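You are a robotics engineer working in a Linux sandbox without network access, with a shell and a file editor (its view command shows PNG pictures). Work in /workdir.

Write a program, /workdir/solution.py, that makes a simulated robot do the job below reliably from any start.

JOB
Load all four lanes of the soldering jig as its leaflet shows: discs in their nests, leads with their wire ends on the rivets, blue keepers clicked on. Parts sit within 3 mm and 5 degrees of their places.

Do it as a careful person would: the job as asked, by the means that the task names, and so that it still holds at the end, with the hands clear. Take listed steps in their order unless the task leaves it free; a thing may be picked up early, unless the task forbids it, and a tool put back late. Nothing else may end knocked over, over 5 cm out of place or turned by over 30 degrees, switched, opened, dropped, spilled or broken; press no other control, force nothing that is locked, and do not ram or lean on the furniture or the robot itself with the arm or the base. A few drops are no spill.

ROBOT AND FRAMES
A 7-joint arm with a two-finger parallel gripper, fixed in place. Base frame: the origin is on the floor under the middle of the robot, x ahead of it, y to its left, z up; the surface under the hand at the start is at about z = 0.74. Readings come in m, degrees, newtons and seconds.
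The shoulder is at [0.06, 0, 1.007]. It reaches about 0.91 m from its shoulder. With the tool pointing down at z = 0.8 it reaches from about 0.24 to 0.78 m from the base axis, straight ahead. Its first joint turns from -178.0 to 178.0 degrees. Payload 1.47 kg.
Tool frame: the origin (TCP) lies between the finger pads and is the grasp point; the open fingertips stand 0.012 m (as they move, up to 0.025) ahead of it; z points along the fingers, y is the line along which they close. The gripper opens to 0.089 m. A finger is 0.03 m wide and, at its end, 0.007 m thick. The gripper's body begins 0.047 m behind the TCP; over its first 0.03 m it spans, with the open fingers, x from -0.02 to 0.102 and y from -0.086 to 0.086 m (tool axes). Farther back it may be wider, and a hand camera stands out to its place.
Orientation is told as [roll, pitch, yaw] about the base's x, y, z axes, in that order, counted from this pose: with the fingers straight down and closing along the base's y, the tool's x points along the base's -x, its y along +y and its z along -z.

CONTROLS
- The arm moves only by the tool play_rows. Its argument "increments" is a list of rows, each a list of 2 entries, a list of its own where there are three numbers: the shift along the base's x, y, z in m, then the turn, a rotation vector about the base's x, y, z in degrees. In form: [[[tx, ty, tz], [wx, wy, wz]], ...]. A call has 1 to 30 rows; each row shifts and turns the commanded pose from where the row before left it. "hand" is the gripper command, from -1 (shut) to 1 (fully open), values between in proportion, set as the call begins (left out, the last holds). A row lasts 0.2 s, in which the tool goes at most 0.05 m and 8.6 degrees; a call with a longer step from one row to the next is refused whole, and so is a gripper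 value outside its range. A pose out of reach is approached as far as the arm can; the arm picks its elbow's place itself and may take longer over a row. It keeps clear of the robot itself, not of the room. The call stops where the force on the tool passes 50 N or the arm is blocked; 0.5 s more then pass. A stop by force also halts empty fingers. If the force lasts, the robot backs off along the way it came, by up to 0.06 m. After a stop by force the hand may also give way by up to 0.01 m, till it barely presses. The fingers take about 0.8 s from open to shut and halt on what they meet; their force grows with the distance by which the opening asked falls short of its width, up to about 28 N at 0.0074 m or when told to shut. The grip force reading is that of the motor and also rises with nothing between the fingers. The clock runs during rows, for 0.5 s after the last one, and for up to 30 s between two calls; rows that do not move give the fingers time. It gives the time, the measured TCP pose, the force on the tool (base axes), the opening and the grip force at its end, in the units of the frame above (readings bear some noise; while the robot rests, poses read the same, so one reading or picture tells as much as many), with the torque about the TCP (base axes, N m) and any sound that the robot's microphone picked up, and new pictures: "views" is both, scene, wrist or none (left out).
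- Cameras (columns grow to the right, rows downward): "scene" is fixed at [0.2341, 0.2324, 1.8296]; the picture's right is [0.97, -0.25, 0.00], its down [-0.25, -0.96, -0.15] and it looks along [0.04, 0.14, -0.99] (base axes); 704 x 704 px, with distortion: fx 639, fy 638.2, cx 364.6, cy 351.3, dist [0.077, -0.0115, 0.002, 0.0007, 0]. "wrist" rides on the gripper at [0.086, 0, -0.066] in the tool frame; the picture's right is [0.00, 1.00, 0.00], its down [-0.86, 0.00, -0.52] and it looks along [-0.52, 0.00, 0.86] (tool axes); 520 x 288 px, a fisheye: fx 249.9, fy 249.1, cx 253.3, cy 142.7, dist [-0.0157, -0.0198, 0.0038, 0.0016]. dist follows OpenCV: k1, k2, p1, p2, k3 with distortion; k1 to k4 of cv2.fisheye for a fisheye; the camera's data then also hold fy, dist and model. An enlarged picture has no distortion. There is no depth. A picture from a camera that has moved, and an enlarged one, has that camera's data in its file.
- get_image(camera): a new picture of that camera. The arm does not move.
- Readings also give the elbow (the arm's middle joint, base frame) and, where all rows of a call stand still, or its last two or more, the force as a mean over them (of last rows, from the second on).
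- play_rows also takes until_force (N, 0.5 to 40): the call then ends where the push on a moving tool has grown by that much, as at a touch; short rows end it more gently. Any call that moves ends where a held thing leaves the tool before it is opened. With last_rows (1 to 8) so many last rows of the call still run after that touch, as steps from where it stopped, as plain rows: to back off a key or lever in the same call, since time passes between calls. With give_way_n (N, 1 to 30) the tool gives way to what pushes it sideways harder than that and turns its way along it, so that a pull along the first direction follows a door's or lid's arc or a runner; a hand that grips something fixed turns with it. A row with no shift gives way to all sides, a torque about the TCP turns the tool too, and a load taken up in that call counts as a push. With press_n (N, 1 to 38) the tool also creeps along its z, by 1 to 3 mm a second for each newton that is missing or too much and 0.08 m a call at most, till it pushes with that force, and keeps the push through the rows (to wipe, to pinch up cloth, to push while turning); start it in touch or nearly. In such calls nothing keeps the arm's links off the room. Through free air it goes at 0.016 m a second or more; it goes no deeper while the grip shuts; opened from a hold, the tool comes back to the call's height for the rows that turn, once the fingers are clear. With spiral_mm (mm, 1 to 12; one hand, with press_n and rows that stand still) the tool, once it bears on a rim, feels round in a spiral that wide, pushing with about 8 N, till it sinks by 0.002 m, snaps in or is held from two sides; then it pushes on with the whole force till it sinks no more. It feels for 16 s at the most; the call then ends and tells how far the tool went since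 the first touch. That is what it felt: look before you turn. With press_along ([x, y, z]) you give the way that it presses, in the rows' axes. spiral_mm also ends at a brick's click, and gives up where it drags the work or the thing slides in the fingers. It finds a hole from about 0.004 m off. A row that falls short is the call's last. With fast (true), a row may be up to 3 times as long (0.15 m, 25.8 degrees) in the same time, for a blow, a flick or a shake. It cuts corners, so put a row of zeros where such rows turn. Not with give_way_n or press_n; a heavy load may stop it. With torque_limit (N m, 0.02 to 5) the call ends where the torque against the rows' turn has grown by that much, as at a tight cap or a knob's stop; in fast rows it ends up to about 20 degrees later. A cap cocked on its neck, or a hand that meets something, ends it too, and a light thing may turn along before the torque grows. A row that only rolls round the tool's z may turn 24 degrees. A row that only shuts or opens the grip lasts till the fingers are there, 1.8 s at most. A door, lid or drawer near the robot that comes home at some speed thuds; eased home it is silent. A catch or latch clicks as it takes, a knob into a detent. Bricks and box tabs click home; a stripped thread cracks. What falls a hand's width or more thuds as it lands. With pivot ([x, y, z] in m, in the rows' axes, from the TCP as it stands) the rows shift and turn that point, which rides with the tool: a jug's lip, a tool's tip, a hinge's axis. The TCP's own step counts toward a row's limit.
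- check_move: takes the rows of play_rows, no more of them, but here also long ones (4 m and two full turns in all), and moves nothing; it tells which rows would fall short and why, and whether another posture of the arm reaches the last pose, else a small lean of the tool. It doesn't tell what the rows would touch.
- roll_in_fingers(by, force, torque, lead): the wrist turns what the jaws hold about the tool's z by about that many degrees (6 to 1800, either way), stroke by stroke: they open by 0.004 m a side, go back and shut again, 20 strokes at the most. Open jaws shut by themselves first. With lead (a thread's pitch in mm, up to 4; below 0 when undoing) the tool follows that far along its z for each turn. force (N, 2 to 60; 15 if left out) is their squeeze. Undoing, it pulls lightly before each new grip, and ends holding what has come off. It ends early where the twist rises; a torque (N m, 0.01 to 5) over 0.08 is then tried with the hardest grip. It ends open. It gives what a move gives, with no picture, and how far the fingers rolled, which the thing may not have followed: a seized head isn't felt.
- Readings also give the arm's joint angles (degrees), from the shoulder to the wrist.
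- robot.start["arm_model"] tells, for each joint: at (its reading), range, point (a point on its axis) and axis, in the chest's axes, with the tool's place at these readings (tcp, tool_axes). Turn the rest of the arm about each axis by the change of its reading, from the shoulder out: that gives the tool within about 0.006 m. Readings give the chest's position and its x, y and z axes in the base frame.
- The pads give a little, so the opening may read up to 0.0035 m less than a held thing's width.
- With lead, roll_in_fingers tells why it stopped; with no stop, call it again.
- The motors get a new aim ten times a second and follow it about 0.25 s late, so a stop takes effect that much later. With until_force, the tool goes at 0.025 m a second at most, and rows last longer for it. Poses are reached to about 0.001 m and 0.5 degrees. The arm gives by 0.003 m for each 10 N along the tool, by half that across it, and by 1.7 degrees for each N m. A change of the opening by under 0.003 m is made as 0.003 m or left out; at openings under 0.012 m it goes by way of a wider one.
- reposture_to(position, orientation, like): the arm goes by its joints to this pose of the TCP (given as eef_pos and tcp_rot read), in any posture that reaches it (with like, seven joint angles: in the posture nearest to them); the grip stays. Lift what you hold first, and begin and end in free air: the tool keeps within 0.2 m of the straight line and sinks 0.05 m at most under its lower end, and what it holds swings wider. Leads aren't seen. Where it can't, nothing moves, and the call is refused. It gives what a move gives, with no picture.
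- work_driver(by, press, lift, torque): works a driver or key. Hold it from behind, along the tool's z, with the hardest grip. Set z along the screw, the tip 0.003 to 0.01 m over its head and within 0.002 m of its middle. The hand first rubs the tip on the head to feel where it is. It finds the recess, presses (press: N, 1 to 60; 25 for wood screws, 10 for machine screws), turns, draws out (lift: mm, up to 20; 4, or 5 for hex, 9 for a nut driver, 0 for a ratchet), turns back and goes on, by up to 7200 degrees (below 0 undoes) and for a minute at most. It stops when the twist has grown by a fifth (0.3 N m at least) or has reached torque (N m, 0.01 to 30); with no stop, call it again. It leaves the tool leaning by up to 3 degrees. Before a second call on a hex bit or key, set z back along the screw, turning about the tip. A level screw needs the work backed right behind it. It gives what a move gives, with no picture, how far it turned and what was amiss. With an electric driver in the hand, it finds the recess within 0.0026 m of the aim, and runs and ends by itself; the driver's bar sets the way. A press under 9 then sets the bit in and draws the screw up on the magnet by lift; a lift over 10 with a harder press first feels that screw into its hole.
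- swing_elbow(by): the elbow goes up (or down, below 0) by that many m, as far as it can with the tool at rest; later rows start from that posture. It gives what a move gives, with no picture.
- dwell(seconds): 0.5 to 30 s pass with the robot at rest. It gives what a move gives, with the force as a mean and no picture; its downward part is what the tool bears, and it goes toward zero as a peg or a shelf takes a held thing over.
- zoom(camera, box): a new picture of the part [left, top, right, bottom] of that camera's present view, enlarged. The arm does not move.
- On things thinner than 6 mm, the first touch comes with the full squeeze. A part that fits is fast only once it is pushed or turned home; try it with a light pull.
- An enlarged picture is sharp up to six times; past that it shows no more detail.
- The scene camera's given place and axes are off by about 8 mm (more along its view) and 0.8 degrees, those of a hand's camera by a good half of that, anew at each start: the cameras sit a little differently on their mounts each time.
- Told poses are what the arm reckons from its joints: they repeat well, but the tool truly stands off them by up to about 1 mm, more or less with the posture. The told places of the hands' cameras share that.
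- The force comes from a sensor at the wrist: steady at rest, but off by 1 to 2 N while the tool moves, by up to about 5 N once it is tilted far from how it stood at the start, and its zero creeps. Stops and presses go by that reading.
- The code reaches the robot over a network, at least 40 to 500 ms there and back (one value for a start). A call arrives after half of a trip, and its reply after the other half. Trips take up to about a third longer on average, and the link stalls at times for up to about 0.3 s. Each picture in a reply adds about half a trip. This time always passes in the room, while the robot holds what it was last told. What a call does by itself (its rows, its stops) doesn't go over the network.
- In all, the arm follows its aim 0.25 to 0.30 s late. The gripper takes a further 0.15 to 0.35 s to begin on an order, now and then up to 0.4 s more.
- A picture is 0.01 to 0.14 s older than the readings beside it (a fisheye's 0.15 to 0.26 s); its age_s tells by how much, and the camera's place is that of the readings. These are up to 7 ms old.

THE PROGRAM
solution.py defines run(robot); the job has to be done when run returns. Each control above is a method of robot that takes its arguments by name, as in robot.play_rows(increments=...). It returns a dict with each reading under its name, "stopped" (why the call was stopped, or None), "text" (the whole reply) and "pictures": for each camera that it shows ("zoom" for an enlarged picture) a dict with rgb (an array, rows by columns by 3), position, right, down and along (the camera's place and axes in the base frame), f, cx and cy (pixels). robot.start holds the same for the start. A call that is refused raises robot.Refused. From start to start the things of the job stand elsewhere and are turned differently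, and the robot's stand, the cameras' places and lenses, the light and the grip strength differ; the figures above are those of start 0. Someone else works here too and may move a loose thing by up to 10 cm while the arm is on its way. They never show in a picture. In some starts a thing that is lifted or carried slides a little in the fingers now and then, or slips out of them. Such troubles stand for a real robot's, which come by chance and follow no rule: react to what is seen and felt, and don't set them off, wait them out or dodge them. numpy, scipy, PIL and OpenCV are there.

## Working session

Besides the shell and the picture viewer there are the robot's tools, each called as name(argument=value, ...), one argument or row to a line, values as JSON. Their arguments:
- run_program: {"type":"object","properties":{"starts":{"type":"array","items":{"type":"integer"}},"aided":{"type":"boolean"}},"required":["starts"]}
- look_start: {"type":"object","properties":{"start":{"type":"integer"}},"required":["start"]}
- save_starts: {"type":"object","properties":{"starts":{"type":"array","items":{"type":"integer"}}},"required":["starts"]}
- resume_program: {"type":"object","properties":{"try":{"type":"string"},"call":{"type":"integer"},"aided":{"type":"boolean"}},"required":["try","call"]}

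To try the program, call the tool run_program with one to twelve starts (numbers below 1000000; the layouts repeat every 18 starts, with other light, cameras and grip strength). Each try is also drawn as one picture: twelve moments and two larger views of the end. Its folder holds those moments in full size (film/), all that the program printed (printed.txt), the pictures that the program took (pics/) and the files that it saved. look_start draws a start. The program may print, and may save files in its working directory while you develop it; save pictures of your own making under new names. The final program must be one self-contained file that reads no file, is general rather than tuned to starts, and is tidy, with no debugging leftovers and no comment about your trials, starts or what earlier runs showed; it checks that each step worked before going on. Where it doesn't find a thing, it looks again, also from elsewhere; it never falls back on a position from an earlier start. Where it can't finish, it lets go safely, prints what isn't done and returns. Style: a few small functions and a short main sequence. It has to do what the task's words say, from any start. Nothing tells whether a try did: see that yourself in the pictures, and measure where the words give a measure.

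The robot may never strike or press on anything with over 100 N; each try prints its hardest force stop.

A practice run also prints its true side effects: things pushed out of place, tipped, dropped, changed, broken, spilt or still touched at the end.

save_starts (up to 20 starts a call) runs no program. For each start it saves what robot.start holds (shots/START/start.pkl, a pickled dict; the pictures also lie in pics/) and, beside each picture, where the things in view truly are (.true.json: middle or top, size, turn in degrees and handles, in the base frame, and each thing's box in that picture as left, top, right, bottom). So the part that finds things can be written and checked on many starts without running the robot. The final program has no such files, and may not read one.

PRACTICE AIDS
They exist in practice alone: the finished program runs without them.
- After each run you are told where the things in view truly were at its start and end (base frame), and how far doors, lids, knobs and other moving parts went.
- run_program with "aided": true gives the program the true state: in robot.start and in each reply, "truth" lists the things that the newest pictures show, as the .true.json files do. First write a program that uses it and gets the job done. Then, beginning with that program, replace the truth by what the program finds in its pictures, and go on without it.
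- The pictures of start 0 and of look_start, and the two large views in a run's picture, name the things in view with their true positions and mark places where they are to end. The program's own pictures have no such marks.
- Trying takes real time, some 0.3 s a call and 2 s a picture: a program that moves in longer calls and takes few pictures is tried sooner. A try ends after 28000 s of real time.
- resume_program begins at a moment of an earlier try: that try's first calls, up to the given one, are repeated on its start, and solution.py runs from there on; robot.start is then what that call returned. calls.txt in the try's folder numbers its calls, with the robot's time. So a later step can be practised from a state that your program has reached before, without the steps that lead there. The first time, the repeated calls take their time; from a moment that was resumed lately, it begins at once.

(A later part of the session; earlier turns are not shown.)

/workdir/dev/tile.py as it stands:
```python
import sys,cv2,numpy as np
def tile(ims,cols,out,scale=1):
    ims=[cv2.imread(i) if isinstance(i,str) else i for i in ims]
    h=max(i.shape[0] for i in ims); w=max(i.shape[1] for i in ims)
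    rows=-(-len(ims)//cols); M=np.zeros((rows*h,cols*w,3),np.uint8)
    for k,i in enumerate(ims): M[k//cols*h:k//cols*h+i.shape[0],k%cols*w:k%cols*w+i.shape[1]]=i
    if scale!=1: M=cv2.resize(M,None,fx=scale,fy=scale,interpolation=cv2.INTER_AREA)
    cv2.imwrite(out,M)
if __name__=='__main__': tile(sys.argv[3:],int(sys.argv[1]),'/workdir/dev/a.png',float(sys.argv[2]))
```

run_program(
  starts=[108,109,110,111,112,113,114,115],
  aided=true,
)

```text
start 108: the program ran to its end; ended at 1316 s after 719 calls; force stops 0; side effects: none; picture: runs/024_start108/film.png
truly, at the start (base frame, m): black holder disc middle [0.526, 0.209, 0.751], turned 67.0 degrees; straight holder lead middle [0.176, 0.591, 0.766], turned -42.0 degrees; black holder disc middle [0.74, 0.362, 0.751], turned -137.0 degrees; straight holder lead middle [0.138, 0.669, 0.747], turned -54.0 degrees; black holder disc middle [0.665, 0.253, 0.751], turned 74.0 degrees; straight holder lead middle [0.239, 0.535, 0.766], turned -42.0 degrees; black holder disc middle [0.452, 0.179, 0.751], turned -72.0 degrees; straight holder lead middle [0.441, 0.484, 0.755], turned -130.0 degrees; blue keeper middle [0.686, 0.389, 0.747], turned -43.0 degrees; blue keeper middle [0.578, 0.244, 0.747], turned -45.0 degrees; blue keeper middle [0.458, 0.254, 0.747], turned 61.0 degrees; blue keeper middle [0.641, 0.317, 0.747], turned -54.0 degrees
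truly, at the end (base frame, m): black holder disc middle [0.517, 0.487, 0.773], turned -134.0 degrees; straight holder lead middle [0.403, 0.374, 0.77], turned -45.0 degrees; black holder disc middle [0.553, 0.451, 0.773], turned -135.0 degrees; straight holder lead middle [0.367, 0.411, 0.77], turned -45.0 degrees; black holder disc middle [0.444, 0.561, 0.773], turned -135.0 degrees; straight holder lead middle [0.33, 0.448, 0.77], turned -45.0 degrees; black holder disc middle [0.48, 0.525, 0.773], turned -135.0 degrees; straight holder lead middle [0.44, 0.337, 0.77], turned -45.0 degrees; blue keeper middle [0.491, 0.388, 0.785], turned 135.0 degrees; blue keeper middle [0.455, 0.425, 0.785], turned 135.0 degrees; blue keeper middle [0.418, 0.462, 0.785], turned 135.0 degrees; blue keeper middle [0.381, 0.499, 0.785], turned 135.0 degrees
Setback: forced drop of a disc.
Setback: the lead does not sit in its place.
Setback: forced drop of a lead.
Setback: forced drop of a keeper.
Setback: the keeper slipped out of the fingers.
Setback: forced drop of a keeper.
All four lanes are loaded.
tilts {'disc': [0, 0, 0, 0], 'lead': [0, 0, 0, 0], 'keeper': [0, 0, 0, 0]}
sim 1309 cpu 282 calls 720 pics 137

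start 109: the program ran to its end; ended at 8442 s after 2518 calls; force stops 2, the hardest at 50 N; side effects: none; picture: runs/024_start109/film.png
truly, at the start (base frame, m): black holder disc middle [0.49, 0.246, 0.751], turned 169.0 degrees; straight holder lead middle [0.212, 0.632, 0.766], turned -45.0 degrees; black holder disc middle [0.769, 0.386, 0.751], turned 5.0 degrees; straight holder lead middle [0.242, 0.603, 0.766], turned -45.0 degrees; black holder disc middle [0.622, 0.42, 0.751], turned -54.0 degrees; straight holder lead middle [0.199, 0.697, 0.747], turned -44.0 degrees; black holder disc middle [0.56, 0.166, 0.751], turned 179.0 degrees; straight holder lead middle [0.378, 0.57, 0.756], turned 125.0 degrees; blue keeper middle [0.695, 0.321, 0.747], turned -63.0 degrees; blue keeper middle [0.519, 0.197, 0.747], turned 49.0 degrees; blue keeper middle [0.649, 0.286, 0.747], turned 176.0 degrees; blue keeper middle [0.551, 0.307, 0.747], turned 145.0 degrees
truly, at the end (base frame, m): black holder disc middle [0.516, 0.559, 0.773], turned -134.0 degrees; straight holder lead middle [0.212, 0.632, 0.766], turned -45.0 degrees; black holder disc middle [0.553, 0.523, 0.773], turned -131.0 degrees; straight holder lead middle [0.242, 0.603, 0.766], turned -45.0 degrees; black holder disc middle [0.585, 0.506, 0.759], turned 110.0 degrees; straight holder lead middle [0.199, 0.697, 0.747], turned -44.0 degrees; black holder disc middle [0.479, 0.596, 0.773], turned -135.0 degrees; straight holder lead middle [0.378, 0.57, 0.756], turned 125.0 degrees; blue keeper middle [0.764, 0.354, 0.747], turned -55.0 degrees; blue keeper middle [0.519, 0.197, 0.747], turned 49.0 degrees; blue keeper middle [0.649, 0.286, 0.747], turned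 176.0 degrees; leaflet middle [0.641, 0.711, 0.873], turned -49.0 degrees; lead rest middle [0.232, 0.563, 0.754], turned -45.0 degrees
Setback: forced drop of a disc.
Setback: the disc is not where it seemed to be.
Setback: the disc slipped out of the fingers.
Setback: the fingers did not shut squarely on the disc.
Setback: the fingers did not shut squarely on the disc.
Setback: the disc is not where it seemed to be.
Setback: the disc is not where it seemed to be.
Setback: the disc is not where it seemed to be.
Setback: the disc is not where it seemed to be.
Setback: the disc is not where it seemed to be.
Setback: the disc is not where it seemed to be.
Setback: the disc is not where it seemed to be.
Setback: the disc is not where it seemed to be.
Setback: the disc is not where it seemed to be.
Setback: the disc is not where it seemed to be.
Setback: the disc is not where it seemed to be.
Setback: the disc is not where it seemed to be.
Setback: the disc is not where it seemed to be.
Setback: the disc is not where it seemed to be.
Setback: the disc is not where it seemed to be.
Setback: the disc is not where it seemed to be.
Setback: the disc is not where it seemed to be.
Setback: the disc is not where it seemed to be.
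Setback: the disc is not where it seemed to be.
Setback: the disc is not where it seemed to be.
Setback: the disc is not where it seemed to be.
Setback: the disc is not where it seemed to be.
Setback: the disc is not where it seemed to be.
Setback: the disc is not where it seemed to be.
Setback: the disc is not where it seemed to be.
Setback: the disc is not where it seemed to be.
Setback: the disc is not where it seemed to be.
Setback: the disc is not where it seemed to be.
Setback: the disc is not where it seemed to be.
Setback: the disc is not where it seemed to be.
Setback: the disc is not where it seemed to be.
Setback: the disc is not where it seemed to be.
Setback: the disc is not where it seemed to be.
Setback: the disc is not where it seemed to be.
Setback: the disc is not where it seemed to be.
Not loaded: 1 disc(s), 4 lead(s), 4 keeper(s).
tilts {'disc': [0, 0, 129, 0], 'lead': [0, 0, 2, 2], 'keeper': [90, 90, 90, 90]}
sim 8442 cpu 4735 calls 2519 pics 718

start 110: the program ran to its end; ended at 1389 s after 821 calls; force stops 0; side effects: none; picture: runs/024_start110/film.png
truly, at the start (base frame, m): black holder disc middle [0.713, 0.261, 0.751], turned -62.0 degrees; straight holder lead middle [0.14, 0.551, 0.747], turned 136.0 degrees; black holder disc middle [0.49, 0.038, 0.751], turned 68.0 degrees; straight holder lead middle [0.203, 0.508, 0.766], turned -45.0 degrees; black holder disc middle [0.65, 0.242, 0.751], turned -86.0 degrees; straight holder lead middle [0.232, 0.478, 0.766], turned -45.0 degrees; black holder disc middle [0.346, 0.104, 0.751], turned 67.0 degrees; straight holder lead middle [0.33, 0.424, 0.757], turned 151.0 degrees; blue keeper middle [0.553, 0.098, 0.747], turned 162.0 degrees; blue keeper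 middle [0.462, 0.081, 0.747], turned 63.0 degrees; blue keeper middle [0.278, 0.164, 0.747], turned 48.0 degrees; blue keeper middle [0.442, 0.157, 0.747], turned 151.0 degrees; lead rest middle [0.193, 0.468, 0.754], turned -45.0 degrees; leaflet middle [0.557, 0.632, 0.873], turned -47.0 degrees
truly, at the end (base frame, m): black holder disc middle [0.516, 0.417, 0.773], turned -135.0 degrees; straight holder lead middle [0.33, 0.377, 0.77], turned -45.0 degrees; black holder disc middle [0.554, 0.379, 0.773], turned -135.0 degrees; straight holder lead middle [0.404, 0.303, 0.77], turned -45.0 degrees; black holder disc middle [0.444, 0.491, 0.773], turned -137.0 degrees; straight holder lead middle [0.44, 0.267, 0.77], turned -45.0 degrees; black holder disc middle [0.48, 0.453, 0.773], turned -135.0 degrees; straight holder lead middle [0.367, 0.34, 0.77], turned -45.0 degrees; blue keeper middle [0.381, 0.428, 0.785], turned 135.0 degrees; blue keeper middle [0.491, 0.317, 0.785], turned -45.0 degrees; blue keeper middle [0.455, 0.354, 0.785], turned -45.0 degrees; blue keeper middle [0.418, 0.391, 0.785], turned 135.0 degrees
Setback: forced drop of a disc.
Setback: the fingers did not shut squarely on the disc.
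Setback: forced drop of a lead.
Setback: the lead slipped out of the fingers.
Setback: forced drop of a keeper.
Setback: forced drop of a keeper.
All four lanes are loaded.
tilts {'disc': [0, 0, 0, 0], 'lead': [0, 0, 0, 0], 'keeper': [0, 0, 0, 0]}
sim 1384 cpu 243 calls 822 pics 151

start 111: the program ran to its end; ended at 1017 s after 613 calls; force stops 0; side effects: none; picture: runs/024_start111/film.png
truly, at the start (base frame, m): black holder disc middle [0.428, -0.315, 0.751], turned -26.0 degrees; straight holder lead middle [0.399, 0.199, 0.766], turned -88.0 degrees; black holder disc middle [0.589, -0.311, 0.751], turned -103.0 degrees; straight holder lead middle [0.434, 0.268, 0.747], turned -97.0 degrees; black holder disc middle [0.234, -0.318, 0.751], turned 27.0 degrees; straight holder lead middle [0.402, 0.115, 0.766], turned -88.0 degrees; black holder disc middle [0.516, -0.277, 0.751], turned -136.0 degrees; straight holder lead middle [0.483, 0.028, 0.747], turned 87.0 degrees; blue keeper middle [0.484, -0.369, 0.747], turned -17.0 degrees; blue keeper middle [0.401, -0.256, 0.747], turned -142.0 degrees; blue keeper middle [0.325, -0.251, 0.747], turned -38.0 degrees; blue keeper middle [0.327, -0.349, 0.747], turned 151.0 degrees; lead rest middle [0.366, 0.135, 0.754], turned -88.0 degrees; leaflet middle [0.771, -0.164, 0.873], turned -93.0 degrees; yellow tray middle [0.3, 0.435, 0.755], turned -90.0 degrees
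truly, at the end (base frame, m): black holder disc middle [0.56, -0.173, 0.773], turned 179.0 degrees; straight holder lead middle [0.4, -0.069, 0.77], turned -90.0 degrees; black holder disc middle [0.559, -0.017, 0.773], turned -180.0 degrees; straight holder lead middle [0.399, -0.172, 0.77], turned -90.0 degrees; black holder disc middle [0.56, -0.121, 0.773], turned 179.0 degrees; straight holder lead middle [0.4, -0.121, 0.77], turned -90.0 degrees; black holder disc middle [0.56, -0.069, 0.773], turned 180.0 degrees; straight holder lead middle [0.4, -0.017, 0.77], turned -90.0 degrees; blue keeper middle [0.472, -0.017, 0.785], turned 90.0 degrees; blue keeper middle [0.472, -0.173, 0.785], turned -90.0 degrees; blue keeper middle [0.472, -0.121, 0.785], turned 90.0 degrees; blue keeper middle [0.472, -0.069, 0.785], turned 90.0 degrees
Setback: the fingers did not shut squarely on the disc.
Setback: forced drop of a disc.
Setback: forced drop of a lead.
All four lanes are loaded.
tilts {'disc': [0, 0, 0, 0], 'lead': [0, 0, 0, 0], 'keeper': [0, 0, 0, 0]}
sim 1010 cpu 177 calls 614 pics 115

start 112: the program ran to its end; ended at 1622 s after 956 calls; force stops 0; side effects: none; picture: runs/024_start112/film.png
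truly, at the start (base frame, m): black holder disc middle [0.523, -0.185, 0.751], turned -6.0 degrees; straight holder lead middle [0.464, 0.385, 0.757], turned -84.0 degrees; black holder disc middle [0.289, -0.143, 0.751], turned -49.0 degrees; straight holder lead middle [0.509, 0.313, 0.766], turned -90.0 degrees; black holder disc middle [0.493, -0.273, 0.751], turned -118.0 degrees; straight holder lead middle [0.466, -0.062, 0.756], turned -178.0 degrees; black holder disc middle [0.654, -0.058, 0.751], turned -112.0 degrees; straight holder lead middle [0.512, 0.182, 0.747], turned -97.0 degrees; blue keeper middle [0.371, -0.255, 0.747], turned 86.0 degrees; blue keeper middle [0.374, -0.182, 0.747], turned -99.0 degrees; blue keeper middle [0.319, -0.206, 0.747], turned -103.0 degrees; blue keeper middle [0.583, -0.178, 0.747], turned -160.0 degrees; leaflet middle [0.796, -0.039, 0.873], turned -93.0 degrees
truly, at the end (base frame, m): black holder disc middle [0.609, 0.083, 0.773], turned -179.0 degrees; straight holder lead middle [0.45, 0.031, 0.77], turned -90.0 degrees; black holder disc middle [0.61, 0.031, 0.773], turned 180.0 degrees; straight holder lead middle [0.45, -0.021, 0.77], turned -90.0 degrees; black holder disc middle [0.61, -0.073, 0.773], turned 180.0 degrees; straight holder lead middle [0.45, -0.073, 0.77], turned -90.0 degrees; black holder disc middle [0.61, -0.021, 0.773], turned 180.0 degrees; straight holder lead middle [0.45, 0.084, 0.77], turned -90.0 degrees; blue keeper middle [0.522, 0.083, 0.785], turned 90.0 degrees; blue keeper middle [0.522, -0.073, 0.785], turned -90.0 degrees; blue keeper middle [0.522, -0.021, 0.785], turned 90.0 degrees; blue keeper middle [0.522, 0.031, 0.785], turned 90.0 degrees
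Setback: forced drop of a disc.
Setback: the disc does not sit in its place.
Setback: the fingers did not shut squarely on the disc.
Setback: the disc does not sit in its place.
Setback: the disc does not sit in its place.
Setback: the disc does not sit in its place.
Setback: the disc does not sit in its place.
Setback: the disc does not sit in its place.
Setback: the disc does not sit in its place.
Setback: the disc does not sit in its place.
Setback: forced drop of a keeper.
Setback: forced drop of a keeper.
All four lanes are loaded.
tilts {'disc': [0, 0, 0, 0], 'lead': [0, 0, 0, 0], 'keeper': [0, 0, 0, 0]}
sim 1616 cpu 372 calls 957 pics 192

start 113: the program ran to its end; ended at 1510 s after 869 calls; force stops 0; side effects: none; picture: runs/024_start113/film.png
truly, at the start (base frame, m): black holder disc middle [0.237, 0.203, 0.751], turned -162.0 degrees; straight holder lead middle [0.471, 0.704, 0.755], turned -92.0 degrees; black holder disc middle [0.394, 0.13, 0.751], turned -147.0 degrees; straight holder lead middle [0.463, 0.625, 0.766], turned -105.0 degrees; black holder disc middle [0.427, 0.067, 0.751], turned 96.0 degrees; straight holder lead middle [0.452, 0.584, 0.766], turned -105.0 degrees; black holder disc middle [0.718, 0.104, 0.751], turned -109.0 degrees; straight holder lead middle [0.437, 0.386, 0.757], turned 8.0 degrees; blue keeper middle [0.61, 0.133, 0.747], turned -63.0 degrees; blue keeper middle [0.51, 0.224, 0.747], turned 165.0 degrees; blue keeper middle [0.49, 0.136, 0.747], turned -55.0 degrees; blue keeper middle [0.324, 0.119, 0.747], turned -120.0 degrees
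truly, at the end (base frame, m): black holder disc middle [0.561, 0.278, 0.773], turned 180.0 degrees; straight holder lead middle [0.4, 0.329, 0.77], turned -90.0 degrees; black holder disc middle [0.56, 0.382, 0.773], turned -180.0 degrees; straight holder lead middle [0.4, 0.382, 0.77], turned -90.0 degrees; black holder disc middle [0.561, 0.433, 0.773], turned -178.0 degrees; straight holder lead middle [0.399, 0.277, 0.77], turned -90.0 degrees; black holder disc middle [0.56, 0.329, 0.773], turned 179.0 degrees; straight holder lead middle [0.399, 0.434, 0.77], turned -90.0 degrees; blue keeper middle [0.508, 0.306, 0.757], turned -88.0 degrees; blue keeper middle [0.472, 0.329, 0.785], turned 90.0 degrees; blue keeper middle [0.472, 0.381, 0.785], turned 90.0 degrees; blue keeper middle [0.472, 0.433, 0.785], turned 90.0 degrees; leaflet middle [0.774, 0.36, 0.873], turned -90.0 degrees; lead rest middle [0.423, 0.614, 0.754], turned -105.0 degrees
Setback: forced drop of a disc.
Setback: forced drop of a lead.
Setback: forced drop of a keeper.
Setback: the keeper cannot be taken.
Setback: the keeper cannot be taken.
Setback: the keeper cannot be taken.
Setback: the keeper cannot be taken.
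Setback: the keeper cannot be taken.
Setback: the keeper cannot be taken.
Setback: the keeper cannot be taken.
Not loaded: 1 keeper(s).
tilts {'disc': [0, 0, 0, 0], 'lead': [0, 0, 0, 0], 'keeper': [90, 0, 0, 0]}
sim 1510 cpu 345 calls 870 pics 176

start 114: the program ran to its end; ended at 1416 s after 786 calls; force stops 0; side effects: none; picture: runs/024_start114/film.png
truly, at the start (base frame, m): black holder disc middle [0.718, 0.342, 0.751], turned -59.0 degrees; straight holder lead middle [0.317, 0.435, 0.747], turned 138.0 degrees; black holder disc middle [0.486, 0.086, 0.751], turned 27.0 degrees; straight holder lead middle [0.171, 0.571, 0.761], turned 125.0 degrees; black holder disc middle [0.609, 0.272, 0.751], turned -79.0 degrees; straight holder lead middle [0.234, 0.529, 0.766], turned -46.0 degrees; black holder disc middle [0.54, 0.067, 0.751], turned -34.0 degrees; straight holder lead middle [0.263, 0.498, 0.766], turned -46.0 degrees; blue keeper middle [0.654, 0.333, 0.747], turned -33.0 degrees; blue keeper middle [0.687, 0.395, 0.747], turned 140.0 degrees; blue keeper middle [0.626, 0.193, 0.747], turned 147.0 degrees; blue keeper middle [0.512, 0.142, 0.747], turned 112.0 degrees; lead rest middle [0.194, 0.519, 0.754], turned -46.0 degrees; yellow tray middle [-0.025, 0.661, 0.755], turned -45.0 degrees
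truly, at the end (base frame, m): black holder disc middle [0.553, 0.452, 0.773], turned -135.0 degrees; straight holder lead middle [0.402, 0.376, 0.77], turned -45.0 degrees; black holder disc middle [0.516, 0.489, 0.773], turned -135.0 degrees; straight holder lead middle [0.476, 0.302, 0.77], turned -45.0 degrees; black holder disc middle [0.589, 0.415, 0.773], turned -135.0 degrees; straight holder lead middle [0.44, 0.338, 0.77], turned -45.0 degrees; black holder disc middle [0.48, 0.526, 0.773], turned -136.0 degrees; straight holder lead middle [0.365, 0.411, 0.77], turned -45.0 degrees; blue keeper middle [0.416, 0.463, 0.785], turned 135.0 degrees; blue keeper middle [0.49, 0.39, 0.785], turned 135.0 degrees; blue keeper middle [0.527, 0.353, 0.785], turned 135.0 degrees; blue keeper middle [0.453, 0.426, 0.785], turned 135.0 degrees
Setback: forced drop of a disc.
Setback: forced drop of a lead.
Setback: the lead did not go into its place.
Setback: the fingers did not shut squarely on the keeper.
Setback: forced drop of a keeper.
Setback: forced drop of a keeper.
Setback: the keeper is not where it seemed to be.
All four lanes are loaded.
tilts {'disc': [0, 0, 0, 0], 'lead': [0, 0, 0, 0], 'keeper': [0, 0, 0]}
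sim 1410 cpu 303 calls 787 pics 148

start 115: the program ran to its end; ended at 1111 s after 621 calls; force stops 0; side effects: none; picture: runs/024_start115/film.png
truly, at the start (base frame, m): black holder disc middle [0.564, -0.187, 0.751], turned -140.0 degrees; straight holder lead middle [0.378, 0.248, 0.766], turned -89.0 degrees; black holder disc middle [0.687, -0.281, 0.751], turned -55.0 degrees; straight holder lead middle [0.379, 0.206, 0.766], turned -89.0 degrees; black holder disc middle [0.379, -0.318, 0.751], turned -35.0 degrees; straight holder lead middle [0.38, 0.164, 0.766], turned -89.0 degrees; black holder disc middle [0.455, -0.287, 0.751], turned -143.0 degrees; straight holder lead middle [0.371, 0.0, 0.757], turned -23.0 degrees; blue keeper middle [0.462, -0.215, 0.747], turned 158.0 degrees; blue keeper middle [0.243, -0.239, 0.747], turned 69.0 degrees; blue keeper middle [0.53, -0.256, 0.747], turned 111.0 degrees; blue keeper middle [0.373, -0.235, 0.747], turned -135.0 degrees; leaflet middle [0.746, 0.041, 0.873], turned -89.0 degrees
truly, at the end (base frame, m): black holder disc middle [0.559, -0.019, 0.773], turned 180.0 degrees; straight holder lead middle [0.4, -0.071, 0.77], turned -90.0 degrees; black holder disc middle [0.56, -0.123, 0.773], turned 179.0 degrees; straight holder lead middle [0.4, -0.123, 0.77], turned -90.0 degrees; black holder disc middle [0.56, 0.033, 0.773], turned -180.0 degrees; straight holder lead middle [0.4, -0.019, 0.77], turned -90.0 degrees; black holder disc middle [0.559, -0.07, 0.774], turned -166.0 degrees; straight holder lead middle [0.4, 0.033, 0.77], turned -90.0 degrees; blue keeper middle [0.472, -0.019, 0.785], turned 90.0 degrees; blue keeper middle [0.472,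 -0.071, 0.785], turned 90.0 degrees; blue keeper middle [0.472, 0.033, 0.785], turned 90.0 degrees; blue keeper middle [0.472, -0.123, 0.785], turned -90.0 degrees
Setback: forced drop of a disc.
Setback: forced drop of a lead.
Setback: forced drop of a keeper.
Setback: there is no free way for the arm.
Setback: there is no free way for the arm.
Setback: forced drop of a keeper.
All four lanes are loaded.
tilts {'disc': [0, 0, 0, 3], 'lead': [0, 0, 0, 0], 'keeper': [0, 0, 0, 0]}
sim 1105 cpu 241 calls 622 pics 129
```

```bash
cd /workdir; cat > dev/mv.sh <<'E'
#!/bin/bash
# mv.sh run t0 t1 [extra pattern]
awk -v a=${2:-0} -v b=${3:-99999} '$1>=a && $1<=b' /workdir/runs/$1/log.txt | grep -E "PRINT|MOVE|DROP|stroke|SURVEY|NO PLAN${4:+|$4}" | grep -v "forced drop" | sed 's/\. / /g; s/\.\]/]/g; s/-0 /0 /g; s/  */ /g; s/\[ /[/g; s/ \]/]/g; s/PRINT Setback:/!!/; s/pick \[.*from/from/; s/play_rows//' | cut -c1-125
E
chmod +x dev/mv.sh; dev/mv.sh 024_start115 0 9999 "seat" | grep -v "MOVE keeper"
```

```text
 32.2 SURVEY #23 llllkkkkdddd
 49.4 MOVE disc c1.2 o14 lane 78 t0>0 from [-88 -274 0] to [85 78]
 96.5 seat [-0.6 0.2 0.4] [0 0 0.3]
 103.9 MOVE disc c0.0 o14 lane 26 t0>0 from [-18 -244 0] to [85 26]
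 121.8 FORCED DROP disc [67 -97 89]
 132.8 SURVEY #74 llllkkkkdDdd
 148.4 MOVE disc c0.0 o8 lane 26 t0>0 from [90 -143 0] to [85 26]
 177.9 seat [-1 -0.1 0.1] [1 -0.2 0.1]
 187.8 MOVE disc c0.0 o14 lane -26 t0>0 from [107 -177 0] to [85 -25]
 214.2 seat [-0.7 -0.4 0.7] [0.9 -0.9 0.4]
 224.5 MOVE disc c1.3 o14 lane None t0>0 from [219 -237 0] to [87 -164]
 255.5 MOVE disc c0.0 o14 lane -78 t0>0 from [86 -164 0] to [84 -78]
 281.9 seat [-1.6 -0.5 0.4] [1.6 -0.5 -0.9]
 291.8 SURVEY #178 llllkkkkDDDD
 303.1 MOVE lead c0.1 o14 lane 78 t1>0 from [-144 -59 20] to [-185 78]
 331.6 seat [-0.1 -0.5 -0.1] [0 -0.2 0]
 338.0 MOVE lead c0.1 o14 lane -78 t0>0 from [-208 289 26] to [-185 -78]
 355.2 FORCED DROP lead [-98 -64 94]
 365.6 SURVEY #228 llLkkkkDDDDl
 378.4 MOVE lead c0.1 o14 lane -78 t1>0 from [-207 247 26] to [-185 -78]
 407.2 seat [-0.1 0.1 0.6] [0.1 0.2 0.4]
 413.9 MOVE lead c0.1 o14 lane 26 t0>0 from [-206 205 27] to [-185 26]
 438.9 seat [-0.5 -0.6 -0.2] [0.1 0.2 -0.1]
 448.4 MOVE lead c0.1 o14 lane -26 t0>0 from [-162 -28 37] to [-185 -25]
 472.0 seat [-0.3 -0.5 0.7] [0.1 -0.1 0.2]
 482.1 SURVEY #312 LLLkkkkDDDDL
 562.0 seat [-0.9 0.1 1.4] [0.1 2 1]
 675.4 seat [-0.5 -0.1 0] [0.2 1.6 0.7]
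 761.2 FORCED DROP keeper [26 -126 104]
 771.9 SURVEY #452 LLLKKkDDDDLk
 817.9 seat [-0.2 0.4 1.1] [0.5 0.5 0.2]
 848.2 !! there is no free way for the arm.
 861.0 SURVEY #500 LLLKKkDDDDLK
 887.4 !! there is no free way for the arm.
 900.4 SURVEY #517 LLLKKkDDDDLK
 975.5 FORCED DROP keeper [46 -273 112]
 986.7 SURVEY #562 LLLKKDDDDLKk
1073.9 seat [0.1 -0.2 -0.6] [-0.3 -0.9 2]
1104.8 SURVEY #620 LLLKKDDDDLKK
1104.8 PRINT All four lanes are loaded.
1104.8 PRINT tilts {'disc': [0, 0, 0, 3], 'lead': [0, 0, 0, 0], 'keeper': [0, 0, 0, 0]}
1104.8 PRINT sim 1105 cpu 241 calls 622 pics 129
```

```bash
cd /workdir; dev/mv.sh 024_start112 0 750 "seat|lower|hold|picked"
```

```text
 30.4 SURVEY #23 llllkkkkdddd
 48.5 MOVE disc c0.0 o14 lane 78 t0>0 from [-33 -282 0] to [85 78]
 58.8 picked w 28.1 [0.3 0 0.2] [0.2 -0.2 -0.1]
 70.0 FORCED DROP disc [87 -58 88]
 80.0 SURVEY #51 llllkkkkdddd
 96.9 MOVE disc c0.0 o14 lane 78 t0>0 from [3 -191 0] to [85 78]
 107.5 picked w 28.1 [0.2 0 0.2] [-0.3 0.1 -0.1]
 115.0 hold #68 [-0.2 -0.5 -0.6] [0 0 -0.5] w 28.1
 118.6 lower -0.7000000000000002 0.0 [0.8 -1.1 4.5]
 123.2 lower -0.7000000000000002 0.0 [-1.1 -0.2 1.9]
 131.8 seat [-1.1 -1.7 -0.7] [1.7 -2.9 4.9]
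 131.8 !! the disc does not sit in its place.
 142.2 SURVEY #92 llllkkkkdddd
 154.7 MOVE disc c1.2 o14 lane 26 t0>0 from [-232 -148 0] to [85 25]
 164.7 picked w 28.1 [-0.3 0 -0.1] [0.2 0.1 0.1]
 178.8 hold #109 [-1.4 0.2 -0.4] [0 0 1.3] w 28.1
 182.7 lower -0.7000000000000002 0.0 [-0.1 0.2 0.4]
 203.0 seat [-0.4 -0.3 0.2] [-0.2 -0.3 -0.3]
 212.7 seat [-0.2 -1 1.5] [3.5 -3.5 5.9]
 212.7 MOVE disc c0.0 o14 lane 78 t4>0 from [84 77 23] to [85 78]
 220.9 picked w 28.1 [0 0 -0.6] [0.2 0.2 -0.3]
 224.2 hold #134 [-0.1 -0.7 -0.8] [0 0 -0.9] w 28.1
 227.8 lower -0.7000000000000002 0.0 [-1 -0.8 1.7]
 236.6 seat [-1.2 -0.6 0.2] [-2.4 -2.3 1]
 245.7 MOVE disc c0.0 o4 lane -26 t0>0 from [130 -68 0] to [85 -26]
 254.4 !! the fingers did not shut squarely on the disc.
 266.5 SURVEY #169 llllkkkkDDdd
 278.8 seat [-1.9 -0.1 2.5] [0.4 -2.8 40.8]
 278.8 MOVE disc c0.7 o8 lane -26 t2>0 from [84 -80 22] to [85 -26]
 288.8 picked w 28.1 [0 0 -0.3] [0.1 -0.1 0.1]
 292.6 hold #183 [2.2 -0.9 1.1] [0 0 -0.1] w 28.1
 295.9 lower -0.7000000000000002 0.0 [-0.7 -0.4 6]
 300.2 lower -1.2000000000000002 1.0 [-1.7 0.8 5.4]
 304.1 lower 0.2999999999999998 1.0 [0.6 1.1 9.6]
 308.5 lower -2.2 -1.0 [-1.2 -2.1 2.5]
 317.0 seat [-1.5 -1.7 0.3] [-0.3 1.4 0.9]
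 317.0 !! the disc does not sit in its place.
 326.8 SURVEY #213 llllkkkkDDdd
 337.0 seat [-2.2 -1 -0.4] [-0.3 0.6 1]
 337.0 MOVE disc c0.0 o14 lane -78 t0>0 from [83 -27 22] to [85 -77]
 346.4 picked w 28.1 [0 0 -0.2] [0.3 -0.1 0.2]
 348.8 hold #227 [1.5 -1.1 2.2] [0 0 0.5] w 28.1
 352.3 lower -0.7000000000000002 0.0 [-0.5 -0.6 6.1]
 356.3 lower -0.7000000000000002 1.0 [-1.2 0.9 6]
 360.8 lower -2.2 -0.5 [-1.3 -0.7 4.4]
 364.8 lower 0.7999999999999998 0.5 [-0.1 0.8 8.6]
 369.1 lower -2.7 0.0 [-1.2 -0.7 4.3]
 373.5 lower -2.7 0.0 [-2.7 -1.2 5.4]
 377.6 lower 1.2999999999999998 0.0 [1.4 -0.5 8.6]
 381.8 lower -2.7 0.5 [-1.5 -0.2 5]
 386.1 lower -2.7 1.0 [-3.3 1.5 6.9]
 390.6 lower 0.2999999999999998 -2.0 [0.7 -2.1 2.5]
 399.8 seat [-1.6 -0.3 -0.5] [-2 1.7 0.6]
 422.0 MOVE disc c2.9 o8 lane None t0>0 from [145 -42 0] to [39 -140]
 431.2 picked w 28.1 [-0.4 0 0.4] [0.1 -0.2 0]
 452.1 MOVE disc c0.0 o14 lane -26 t0>0 from [38 -140 0] to [85 -26]
 461.7 picked w 28.1 [-0.1 0 -0.6] [0 0.1 0]
 465.2 hold #300 [1 -0.6 -0.5] [0 0 -0.7] w 28.1
 468.7 lower -0.7000000000000002 0.0 [-1.2 -0.4 3.1]
 477.9 seat [-2.5 0 0.7] [0.3 -3.5 7.2]
 477.9 !! the disc does not sit in its place.
 500.1 SURVEY #321 llllkkkkDDDd
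 517.4 seat [-1.5 0.8 0.5] [1.8 -4 6.6]
 517.4 MOVE disc c0.0 o14 lane -26 t4>0 from [83 -26 21] to [85 -26]
 530.3 picked w 28.1 [-0.8 0 0.7] [-0.1 0.2 0.1]
 533.6 hold #336 [-0.9 -1.1 -1.1] [0 0 2.1] w 28.1
 537.2 lower -0.7000000000000002 0.0 [-1.4 -0.1 2.2]
 545.8 seat [-2.9 -1.1 0.8] [-0.4 -5.3 3.3]
 545.8 !! the disc does not sit in its place.
 556.9 SURVEY #357 llllkkkkDDDd
 572.9 seat [-1.6 0.2 0.8] [0.9 -5.1 3.6]
 572.9 MOVE disc c0.0 o14 lane -26 t5>0 from [84 -27 22] to [85 -26]
 582.5 picked w 28.1 [0.1 0 -0.3] [0 -0.1 0.1]
 585.4 hold #371 [0.3 -1.2 0.2] [0 0 0.9] w 28.1
 589.1 lower -0.7000000000000002 0.0 [-1 0.2 3.4]
 598.2 seat [-2.8 -0.8 2] [3.6 -3.9 9]
 598.2 !! the disc does not sit in its place.
 608.8 SURVEY #392 llllkkkkDDDd
 624.2 seat [-1.6 0.7 0.8] [3 -3.5 8.7]
 624.2 MOVE disc c0.7 o14 lane -26 t4>0 from [83 -26 21] to [85 -26]
 635.9 picked w 28.1 [-0.4 0 0] [0 -0.3 0]
 638.6 hold #406 [0.1 -1.1 0.2] [0 0 1.6] w 28.1
 641.9 lower -0.7000000000000002 0.0 [-0.3 0.5 5.9]
 646.5 lower -1.7000000000000002 0.0 [-2.6 -0.1 2]
 655.1 seat [-2.7 -1.4 1.9] [1.8 -3.6 4.7]
 655.1 !! the disc does not sit in its place.
 665.7 SURVEY #430 llllkkkkDDDd
 683.3 seat [-1.3 0.9 -0.7] [2.7 -2.8 4.9]
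 683.3 MOVE disc c0.0 o14 lane -26 t3>0 from [83 -25 20] to [85 -26]
 695.1 picked w 27.7 [0 0 -0.2] [-0.1 0 0.2]
 698.2 hold #444 [-0.4 -2.4 1.5] [0 0 6.6] w 27.7
 702.0 lower -0.7000000000000002 0.0 [-1.6 -0.5 0.8]
 710.5 seat [-2.7 -0.8 0.5] [-0.3 -3.1 4.4]
 710.5 !! the disc does not sit in its place.
 721.1 SURVEY #465 llllkkkkDDDd
 734.4 seat [-2.8 -1.8 2.5] [1.2 -5.4 4.5]
 734.4 MOVE disc c0.0 o14 lane -26 t5>0 from [83 -27 22] to [85 -26]
 744.6 picked w 28.1 [0 0 0.1] [0.3 -0.1 -0.1]
 747.8 hold #479 [1.4 0.2 0.1] [0 0 -3.2] w 28.1
```

```bash
cd /workdir; sed -n 1,76p dev/lib.py; sed -n 92,104p dev/lib.py
```

```text
import glob,pickle,json,sys,time,re
sys.path.insert(0,'/workdir/dev')
from tile import tile
exec(''.join(open(f).read() for f in sorted(glob.glob('/workdir/src/[1-9]_*.py'))))
np.set_printoptions(precision=2,suppress=True,linewidth=170)
def draw(view,rgb,things,count=900):
    im=(255*(rgb[:,:,::-1]/255.)**.8).astype('uint8').copy()
    for shape,pose,col in things:
        P,_,_=view.outline(shape,pose,count)
        for u in view.project(P): im[int(round(u[1])),int(round(u[0]))]=col
    return im
import os
def load_run(folder):
    folder=folder if folder.startswith('/') else '/workdir/runs/'+folder
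    L=pickle.load(open(folder+'/calls.pkl','rb')); files=iter(sorted(glob.glob(folder+'/pics/*_zoom.png')))
    L[0][2]['pictures']['wrist']['rgb']=np.zeros((288,520,3),'uint8')
    for n,k,v in L:
        if n=='zoom': v['pictures']['zoom']['file']=next(files)
    return L
def picture(v):
    p=dict(v['pictures']['zoom']); p['rgb']=cv2.imread(p['file'])[:,:,::-1].copy(); return p
class Replay:
    Refused=ValueError
    def __init__(s,folder): s.L=load_run(folder); s.start=s.L[0][2]; s.i=0
    def __getattr__(s,n):
        def f(**k):
            s.i+=1; m,_,v=s.L[s.i]; assert m==n,(s.i,m,n)
            return {**v,'pictures':{'zoom':picture(v)}} if n=='zoom' else v
        return f
def views_of(L,mount=None):
    """call number -> view, with .rgb"""
    class R: start=L[0][2]
    a=Arm(R); out={}; w=89
    for i,(n,k,v) in enumerate(L):
        w=1000*v.get('width',w/1000)
        if n=='zoom':
            p=picture(v); out[i]=View(p,camera_pose(p)@inv(a.told_mount),a.told_mount if mount is None else mount,w); out[i].rgb=p['rgb']
    return a,out
def truth(n): return json.load(open(f'/workdir/shots/{n}/pics/000_scene.true.json'))['things']
def bench_of(n):
    d=pickle.load(open(f'/workdir/dev/bench{n}.pkl','rb'))
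    class R: start=d['start']
    a=Arm(R); a.mount=d['mount']; b=Bench(d['jig'],a.chain.foot); b.ground=d['ground']; b.fixtures[LEAFLET]=d['leaflet']
    if d['rest'] is not None: b.fixtures[REST]=d['rest']
    b.parts=[Part({k.name:k for k in (DISC,LEAD,KEEPER)}[k],p) for k,p in d['parts']]
    for p in b.parts:
        flat=lowered(p.kind,p.pose if p.kind is LEAD else righted(p.kind,p.pose,max(p.kind.stances,key=lambda s:s[2]@p.pose[2])),b.jig[2,3])
        if p.kind is not LEAD or flat[2,3]>p.pose[2,3]: p.pose=flat
    return a,b
def hmap(b):
    h=b.terrain(1).heights; im=cv2.applyColorMap(np.uint8(np.clip(h*3+30,0,255)*(h>=0)),cv2.COLORMAP_TURBO); return np.rot90(im[::-1][60:1060,200:900][::-1],1)[:,::-1].copy()
def pic(run,call):
    return f'/workdir/runs/{run}/pics/%03d_zoom.png'%call
KN={k.name:k for k in KINDS}
_runs={}
def loc_case(run,entry):
    """views of a recorded locate call"""
    if run not in _runs: _runs[run]=load_run(run)
    L=_runs[run]; views=[]
    class R: start=L[0][2]
    a=Arm(R)
    for call,camera,covers in entry['views']:
        p=picture(L[call][2]); w=next(1000*L[i][2]['width'] for i in range(call,-1,-1) if 'width' in L[i][2])
        v=View(p,camera_pose(p)@inv(a.told_mount),a.told_mount,w); v.camera=camera; v.rgb=p['rgb']; v.covers+=[(KN[n].shape,q) for n,q in covers]; views.append(v)
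    return views
def locs(run): return pickle.load(open(f'/workdir/runs/{run}/locs.pkl','rb'))
def show_loc(run,call,extra=()):
    e=[e for e in locs(run) if e['call']==call][-1]; V=loc_case(run,e); k=KN[e['kind']]
    T=[(k.shape,p,(0,255,255)) for p in e['exp']]+([(k.shape,e['pose'],(0,255,0))] if e['pose'] is not None else [])
    print(run,call,k.name,'exp',[round(likeness(k.shape,V,p),2) for p in e['exp']],'found',None if e['pose'] is None else round(likeness(k.shape,V,e['pose']),2))
    return [draw(v,v.rgb,T,500) for v in V]
def raw(run,call):
    if run not in _runs: _runs[run]=load_run(run)
    L=_runs[run]
    while L[call][0]!='zoom': call-=1
    return cv2.imread(L[call][2]['pictures']['zoom']['file'])
        V=[]
        for i in pair:
            p=picture(L[i][2]); v=View(p,camera_pose(p)@inv(a.told_mount),mount,89); v.rgb=p['rgb']; V.append(v)
        seen=refine(JIG,V,jig,(0.15,0.15,0.3,2,2,1))
        for v in V: v.camera=jig@inv(seen)@v.camera
        out=V+out
    return out
def seated(b):
    for p in b.parts:
        for y in LANES:
            for s in p.kind.seats:
                if apart(p.pose,b.jig@shift(y=y)@s)[0]<0.01: p.lane=y
_bench_at=bench_at
```

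```bash
cd /workdir; cat src/3_vision.py
```

```text
# ---------------------------------------------------------------- fitting models to pictures

def camera_pose(picture):
    axes = Rotation.from_matrix(np.c_[picture["right"], picture["down"], picture["along"]]).as_matrix()
    return frame(axes, 1000 * np.array(picture["position"]))


def sample(image, pixels):
    return cv2.remap(image, pixels.astype(np.float32), None, cv2.INTER_LINEAR, borderMode=cv2.BORDER_REPLICATE)


class View:
    """An enlarged wrist picture, with the pose of its camera and the (shape, pose) pairs that stand in the way."""

    def __init__(self, picture, tool, mount, opening):
        self.tool, self.camera = tool, tool @ mount
        self.focal, self.centre = picture["f"], np.array([picture["cx"], picture["cy"]])
        self.covers = [(fingers(round(opening)), tool)]
        rgb = cv2.GaussianBlur(picture["rgb"].astype(np.float32), (0, 0), 1.0)
        red, green, blue = cv2.split(np.log(rgb + 6))
        self.colour = cv2.merge([(red + green + blue) / 3, red - green, blue - green])
        self.tone = np.sqrt(rgb / 255)

    @property
    def eye(self):
        return self.camera[:3, 3]

    def project(self, points):
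        local = (points - self.eye) @ self.camera[:3, :3]
        return local[..., :2] / np.maximum(local[..., 2:], 1) * self.focal + self.centre

    def shows(self, points, covers=()):
        pixels = self.project(points)
        shown = ((pixels > 3) & (pixels < len(self.tone) - 4)).all(1)
        for shape, pose in (*self.covers, *covers):
            shown[shown] = ~shape.hides(place(inv(pose), points[shown]), place(inv(pose), self.eye))
        return shown

    def outline(self, shape, pose, count):
        """Roughly `count` points on those of the shape's edges that are in sight: (points, outward, tints)."""
        eye = place(inv(pose), self.eye)
        span = min(norm(np.ptp(shape.corners, axis=0)) / norm(eye - shape.middle), len(self.tone) / self.focal)
        points, outward, owners, rim = shape.outline(eye, 8 * span / count)
        keep = self.shows(place(pose, points))
        keep[keep] = ~shape.hides(points[keep], eye, owners[keep])
        return place(pose, points[keep]), outward[keep] @ pose[:3, :3].T, (shape.tints[owners] * rim[:, None])[keep]

    def contrast(self, shape, poses):
        """How well the colours step across the outline at each of its points, for each of a stack of like poses."""
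        points, outward, tints = self.outline(shape, poses[0], 200)
        points, outward, tints = (values[tints.any(1)] for values in (points, outward, tints))
        if len(points) == 0:
            return np.zeros((len(poses), 0))
        step = self.project(points + outward) - self.project(points)
        step += 1.2 * unit(step)
        pixels = self.project(place(poses @ inv(poses[0]), points))
        change = sample(self.colour, pixels - 0.5 * step) - sample(self.colour, pixels + step)
        return np.clip(np.einsum("npc,pc->np", np.dstack([change, norm(change, axis=2)]), tints), -0.5, 1)

    def edges(self, points, outward, reach):
        """For each point the way out to the likeliest edge within `reach`, its strength, and pixels per mm."""
        pixels = self.project(points)
        step = self.project(points + outward) - pixels
        scale = norm(step, axis=1)
        width = int(np.clip(reach * np.median(scale), 2, 25))
        offsets = np.arange(-width - 2, width + 3)
        profile = sample(self.tone, pixels[:, None] + offsets[:, None] * unit(step)[:, None])
        slope = norm(profile[:, 2:] - profile[:, :-2], axis=2)
        trio, offsets = np.stack([slope[:, :-2], slope[:, 1:-1], slope[:, 2:]]), offsets[2:-2]
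        merit = (trio.argmax(0) == 1) * np.sqrt(trio[1]) * np.exp(-1.5 * (offsets / width) ** 2)
        before, peak, after = trio[:, np.arange(len(points)), merit.argmax(1)]
        fraction = np.clip(0.5 * (before - after) / np.minimum(before - 2 * peak + after, -1e-6), -0.5, 0.5)
        strength = np.clip((peak - 0.02) / 0.06, 0, 1) * merit.any(1)
        return (offsets[merit.argmax(1)] + fraction) / scale, strength, scale


def likeness(shape, views, pose):
    """How much the views look like the shape at this pose: about 0 for not at all, up to 1."""
    steps = np.concatenate([view.contrast(shape, pose[None])[0] for view in views])
    return steps.sum() / max(len(steps), 20)


def search(shape, views, spot, posture, doubt, count, floor):
    """Try the shape in a posture at frames around an upright one; gives the best score, its frame and the posture.

    `doubt` tells how far off the frame may be: three turns and three shifts; what rises or sinks does so along
    the first view's line of sight.
    """
    sight = place(inv(spot), views[0].eye)
    trials = RANDOM.normal(size=(count, 6)) * doubt
    trials[0] = 0
    bottoms = ((spot @ screw(trials[:, :3]) @ posture)[:, 2] @ shape.extremes).min(1)
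    trials[:, 5] = np.maximum(trials[:, 5], floor - bottoms)
    trials[:, 2:5] += np.c_[-trials[:, 1] * sight[1], trials[:, 5:] * sight[:2]] / sight[2]
    spots = spot @ screw(trials[:, :3], trials[:, 3:])
    scores = sum(view.contrast(shape, spots @ posture).sum(1) for view in views)
    return scores.max(), spots[scores.argmax()], posture


def refine(shape, views, guess, doubt, reaches=(2.5, 2, 1.5, 1, 0.7, 0.7)):
    """Pull the shape's edges onto those in the views; `doubt` holds three turns and three shifts, as in `level`."""
    origin = level(guess, shape.middle)
    change, pose, prior = np.zeros(6), guess, np.diag(1 / (np.square(doubt) + 1e-8))
    for reach in reaches:
        found = []
        for view in views:
            points, outward, _ = view.outline(shape, pose, 600)
            if len(points) > 10:
                lever, normal = place(inv(origin), points), outward @ origin[:3, :3]
                found.append((np.c_[np.radians(np.cross(lever, normal)), normal], *view.edges(points, outward, reach)))
        if not found:
            break
        slopes, misses, strength, scale = map(np.concatenate, zip(*found))
        step = np.zeros(6)
        for _ in range(5):
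            left = (misses - slopes @ step) / np.maximum(reach / 3, 0.6 / scale)
            weights = strength / (1 + left ** 2) ** 1.5 * np.minimum(scale, 5) ** 2 * 200 / len(misses)
            step = np.linalg.solve(slopes.T * weights @ slopes + prior, slopes.T * weights @ misses - prior @ change)
        change += step
        pose = origin @ screw(change[:3], change[3:]) @ inv(origin) @ guess
    return pose


def fit(shape, views, spot, doubt, postures=(np.eye(4),), floor=0):
    """The pose above a floor that explains the views best, out of the postures around an upright frame."""
    best = [(0, spot, posture) for posture in postures]
    for spread, kept in ((1, 8), (0.7, 4), (0.4, 2), (0.2, 1)):
        count, reach = max(2000 // len(best), 150), spread * np.array(doubt)
        found = [search(shape, views, near, posture, reach, count, floor) for _, near, posture in best]
        best = sorted(found, key=lambda entry: -entry[0])[:max(kept, kept * len(postures) // 160)]
    return refine(shape, views, best[0][1] @ best[0][2], doubt)


# ---------------------------------------------------------------- the table from above

class Chart:
    """The table top from above, as layers of brightness and of kinds of colour."""
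    CELL, SIZE = 2, 560

    def __init__(self, views, origin, covers=()):
        self.origin, self.shares = origin, []
        steps = (np.arange(self.SIZE) - self.SIZE // 2) * self.CELL
        self.points = place(origin, np.dstack([*np.meshgrid(steps, steps), np.zeros((self.SIZE, self.SIZE))]))
        colour, seen = np.zeros((self.SIZE, self.SIZE, 3), np.float32), np.zeros((self.SIZE, self.SIZE), bool)
        for view in views:
            shown = np.uint8(view.shows(self.points.reshape(-1, 3), covers)).reshape(seen.shape)
            fresh = (cv2.erode(shown, np.ones((11, 11))) > 0) & ~seen
            colour[fresh] = sample(view.colour, view.project(self.points))[fresh]
            seen |= fresh
            self.shares.append((view.eye, fresh))
        central = colour[seen & (norm(self.points - origin[:3, 3], axis=2) < 260)]
        counts, reds, blues = np.histogram2d(*central[:, 1:].T, bins=100, range=[(-1, 1), (-1, 1)])
        row, column = np.unravel_index(cv2.GaussianBlur(counts, (0, 0), 1).argmax(), counts.shape)
        light, red, blue = cv2.split(colour - np.float32([central[:, 0].mean(), reds[row] + 0.01, blues[column] + 0.01]))
        table = seen & (abs(red) < 0.055) & (abs(blue) < 0.09) & (light > -0.3)
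        broad = cv2.morphologyEx(np.uint8(table), cv2.MORPH_OPEN, np.ones((15, 15)))
        _, patches, sizes, _ = cv2.connectedComponentsWithStats(broad)
        broad *= sizes[patches, cv2.CC_STAT_AREA] > 1500
        self.top = seen & (cv2.fillConvexPoly(broad, cv2.convexHull(cv2.findNonZero(broad)), 1) > 0)
        plain = cv2.morphologyEx(light + (2 * red - blue) / 3, cv2.MORPH_OPEN, np.ones((5, 5)))  # reds without glints
        layers = dict(light=light, plain=plain, table=table, other=~table, red=np.clip(red - 0.3, 0, 0.5),
                      brown=(red > 0.2) & (blue > -0.6), grey=(blue > 0.09) & (abs(red - 0.03) < 0.17),
                      blue=(blue > 0.45) & (blue + red > 0.1) & (red < 0))
        self.layers = {name: np.float32(layer * self.top) for name, layer in layers.items()}

    def cells(self, points):
        return np.int32(np.round(place(inv(self.origin), points)[..., :2] / self.CELL) + self.SIZE // 2)

    def erase(self, shape, pose, names=("other", "red", "brown", "grey", "blue")):
        """Blank out what a thing covers."""
        for eye, share in self.shares:
            kept = np.ones(share.shape, np.uint8)
            for rays in (place(pose, hull.points) - eye for hull in shape.hulls):
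                outline = cv2.convexHull(self.cells(eye + rays * (self.origin[2, 3] - eye[2]) / rays[:, 2:]))
                cv2.polylines(cv2.fillConvexPoly(kept, outline, 0), [outline], True, 0, 3)
            for name in names:
                self.layers[name] *= kept | ~share

    def find(self, template, step, count=1, length=0):
        """The best places of a template, which scores above 0 by the layers' means over rectangles."""
        middle, size = (self.SIZE // 2,) * 2, (self.SIZE,) * 2
        best, angles = np.zeros(size, np.float32), np.zeros(size)
        for angle in range(0, 360, step):
            warp = cv2.getRotationMatrix2D(middle, angle, 1)
            turned = lru_cache(lambda name: cv2.warpAffine(self.layers[name], warp, size))

            def mean(name, x, y, long, wide):
                blurred = cv2.blur(turned(name), (long // self.CELL | 1, wide // self.CELL | 1))
                return np.roll(blurred, (-round(y / self.CELL), -round(x / self.CELL)), (0, 1))

            score = cv2.warpAffine(template(mean), warp, size, flags=cv2.INTER_LINEAR | cv2.WARP_INVERSE_MAP)
            angles[score > best] = angle
            best = np.maximum(best, score)
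        found = []
        while len(found) < count and best.max() > 0:
            cell = np.unravel_index(best.argmax(), size)
            found.append(frame(self.origin[:3, :3], self.points[cell]) @ turn("z", angles[cell]))
            ends = self.cells(place(found[-1], [(-length, 0, 0), (length, 0, 0)]))
            cv2.line(best, *ends.tolist(), 0, (20 if length else 40) // self.CELL)
        return found


def plate_score(mean, x, long, wide):
    """A brown rectangle with no brown just outside it."""
    outside = sum(mean("brown", x + side * (long + 10) / 2, 0, 8, wide) + mean("brown", x, side * (wide + 10) / 2, long, 8)
                  for side in (1, -1))
    return mean("brown", x, 0, long, wide) - outside / 8


def jig_score(mean):
    steel = mean("grey", 87, 0, 24, 180) + mean("grey", 0, 0, 12, 190) + mean("grey", -221, 0, 10, 180)
    return plate_score(mean, -61, 347, 224) + steel / 3 - 0.85


def rest_score(mean):
    return plate_score(mean, 0, 235, 170) - 0.45


def leaflet_score(mean):
    ends = mean("table", 0, 235, 20, 30) + mean("table", 0, -235, 20, 30)
    return np.minimum(mean("grey", 7, 0, 10, 420), mean("table", -9, 0, 10, 420) + 0.2) + ends / 6 - 0.9


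def lead_score(mean):
    """A grey line with the sleeves at one end and the red wire at the other, about the middle of the sheath."""
    line = mean("grey", 0, 0, 200, 4) - np.maximum(mean("grey", 0, 12, 200, 4), mean("grey", 0, -12, 200, 4))
    ends = mean("grey", -138, 0, 24, 20) - mean("grey", 140, 0, 40, 20) + 4 * mean("red", 140, 0, 40, 20)
    return np.minimum(line, 0.4 - 2 * mean("light", 0, 0, 200, 4)) + np.minimum(ends, 1) / 4 - 0.5


def disc_score(mean):
    """A grey spot that is darker than what is around it, or any spot with bare table around it."""
    around = [(19, 0), (-19, 0), (0, 19), (0, -19)]
    darker = np.median([mean("plain", x, y, 6, 6) for x, y in around], axis=0) - mean("plain", 0, 0, 18, 18)
    apart = mean("other", 0, 0, 18, 18) - np.median([mean("other", x, y, 6, 6) for x, y in around], axis=0)
    return np.maximum(np.minimum(darker, 2 * mean("grey", 0, 0, 18, 18)) - 0.2, 2 * apart - 1.2)


def keeper_score(mean):
    return mean("blue", 0, 0, 18, 18) - 0.5 * mean("blue", 0, 0, 60, 60) - 0.35
```

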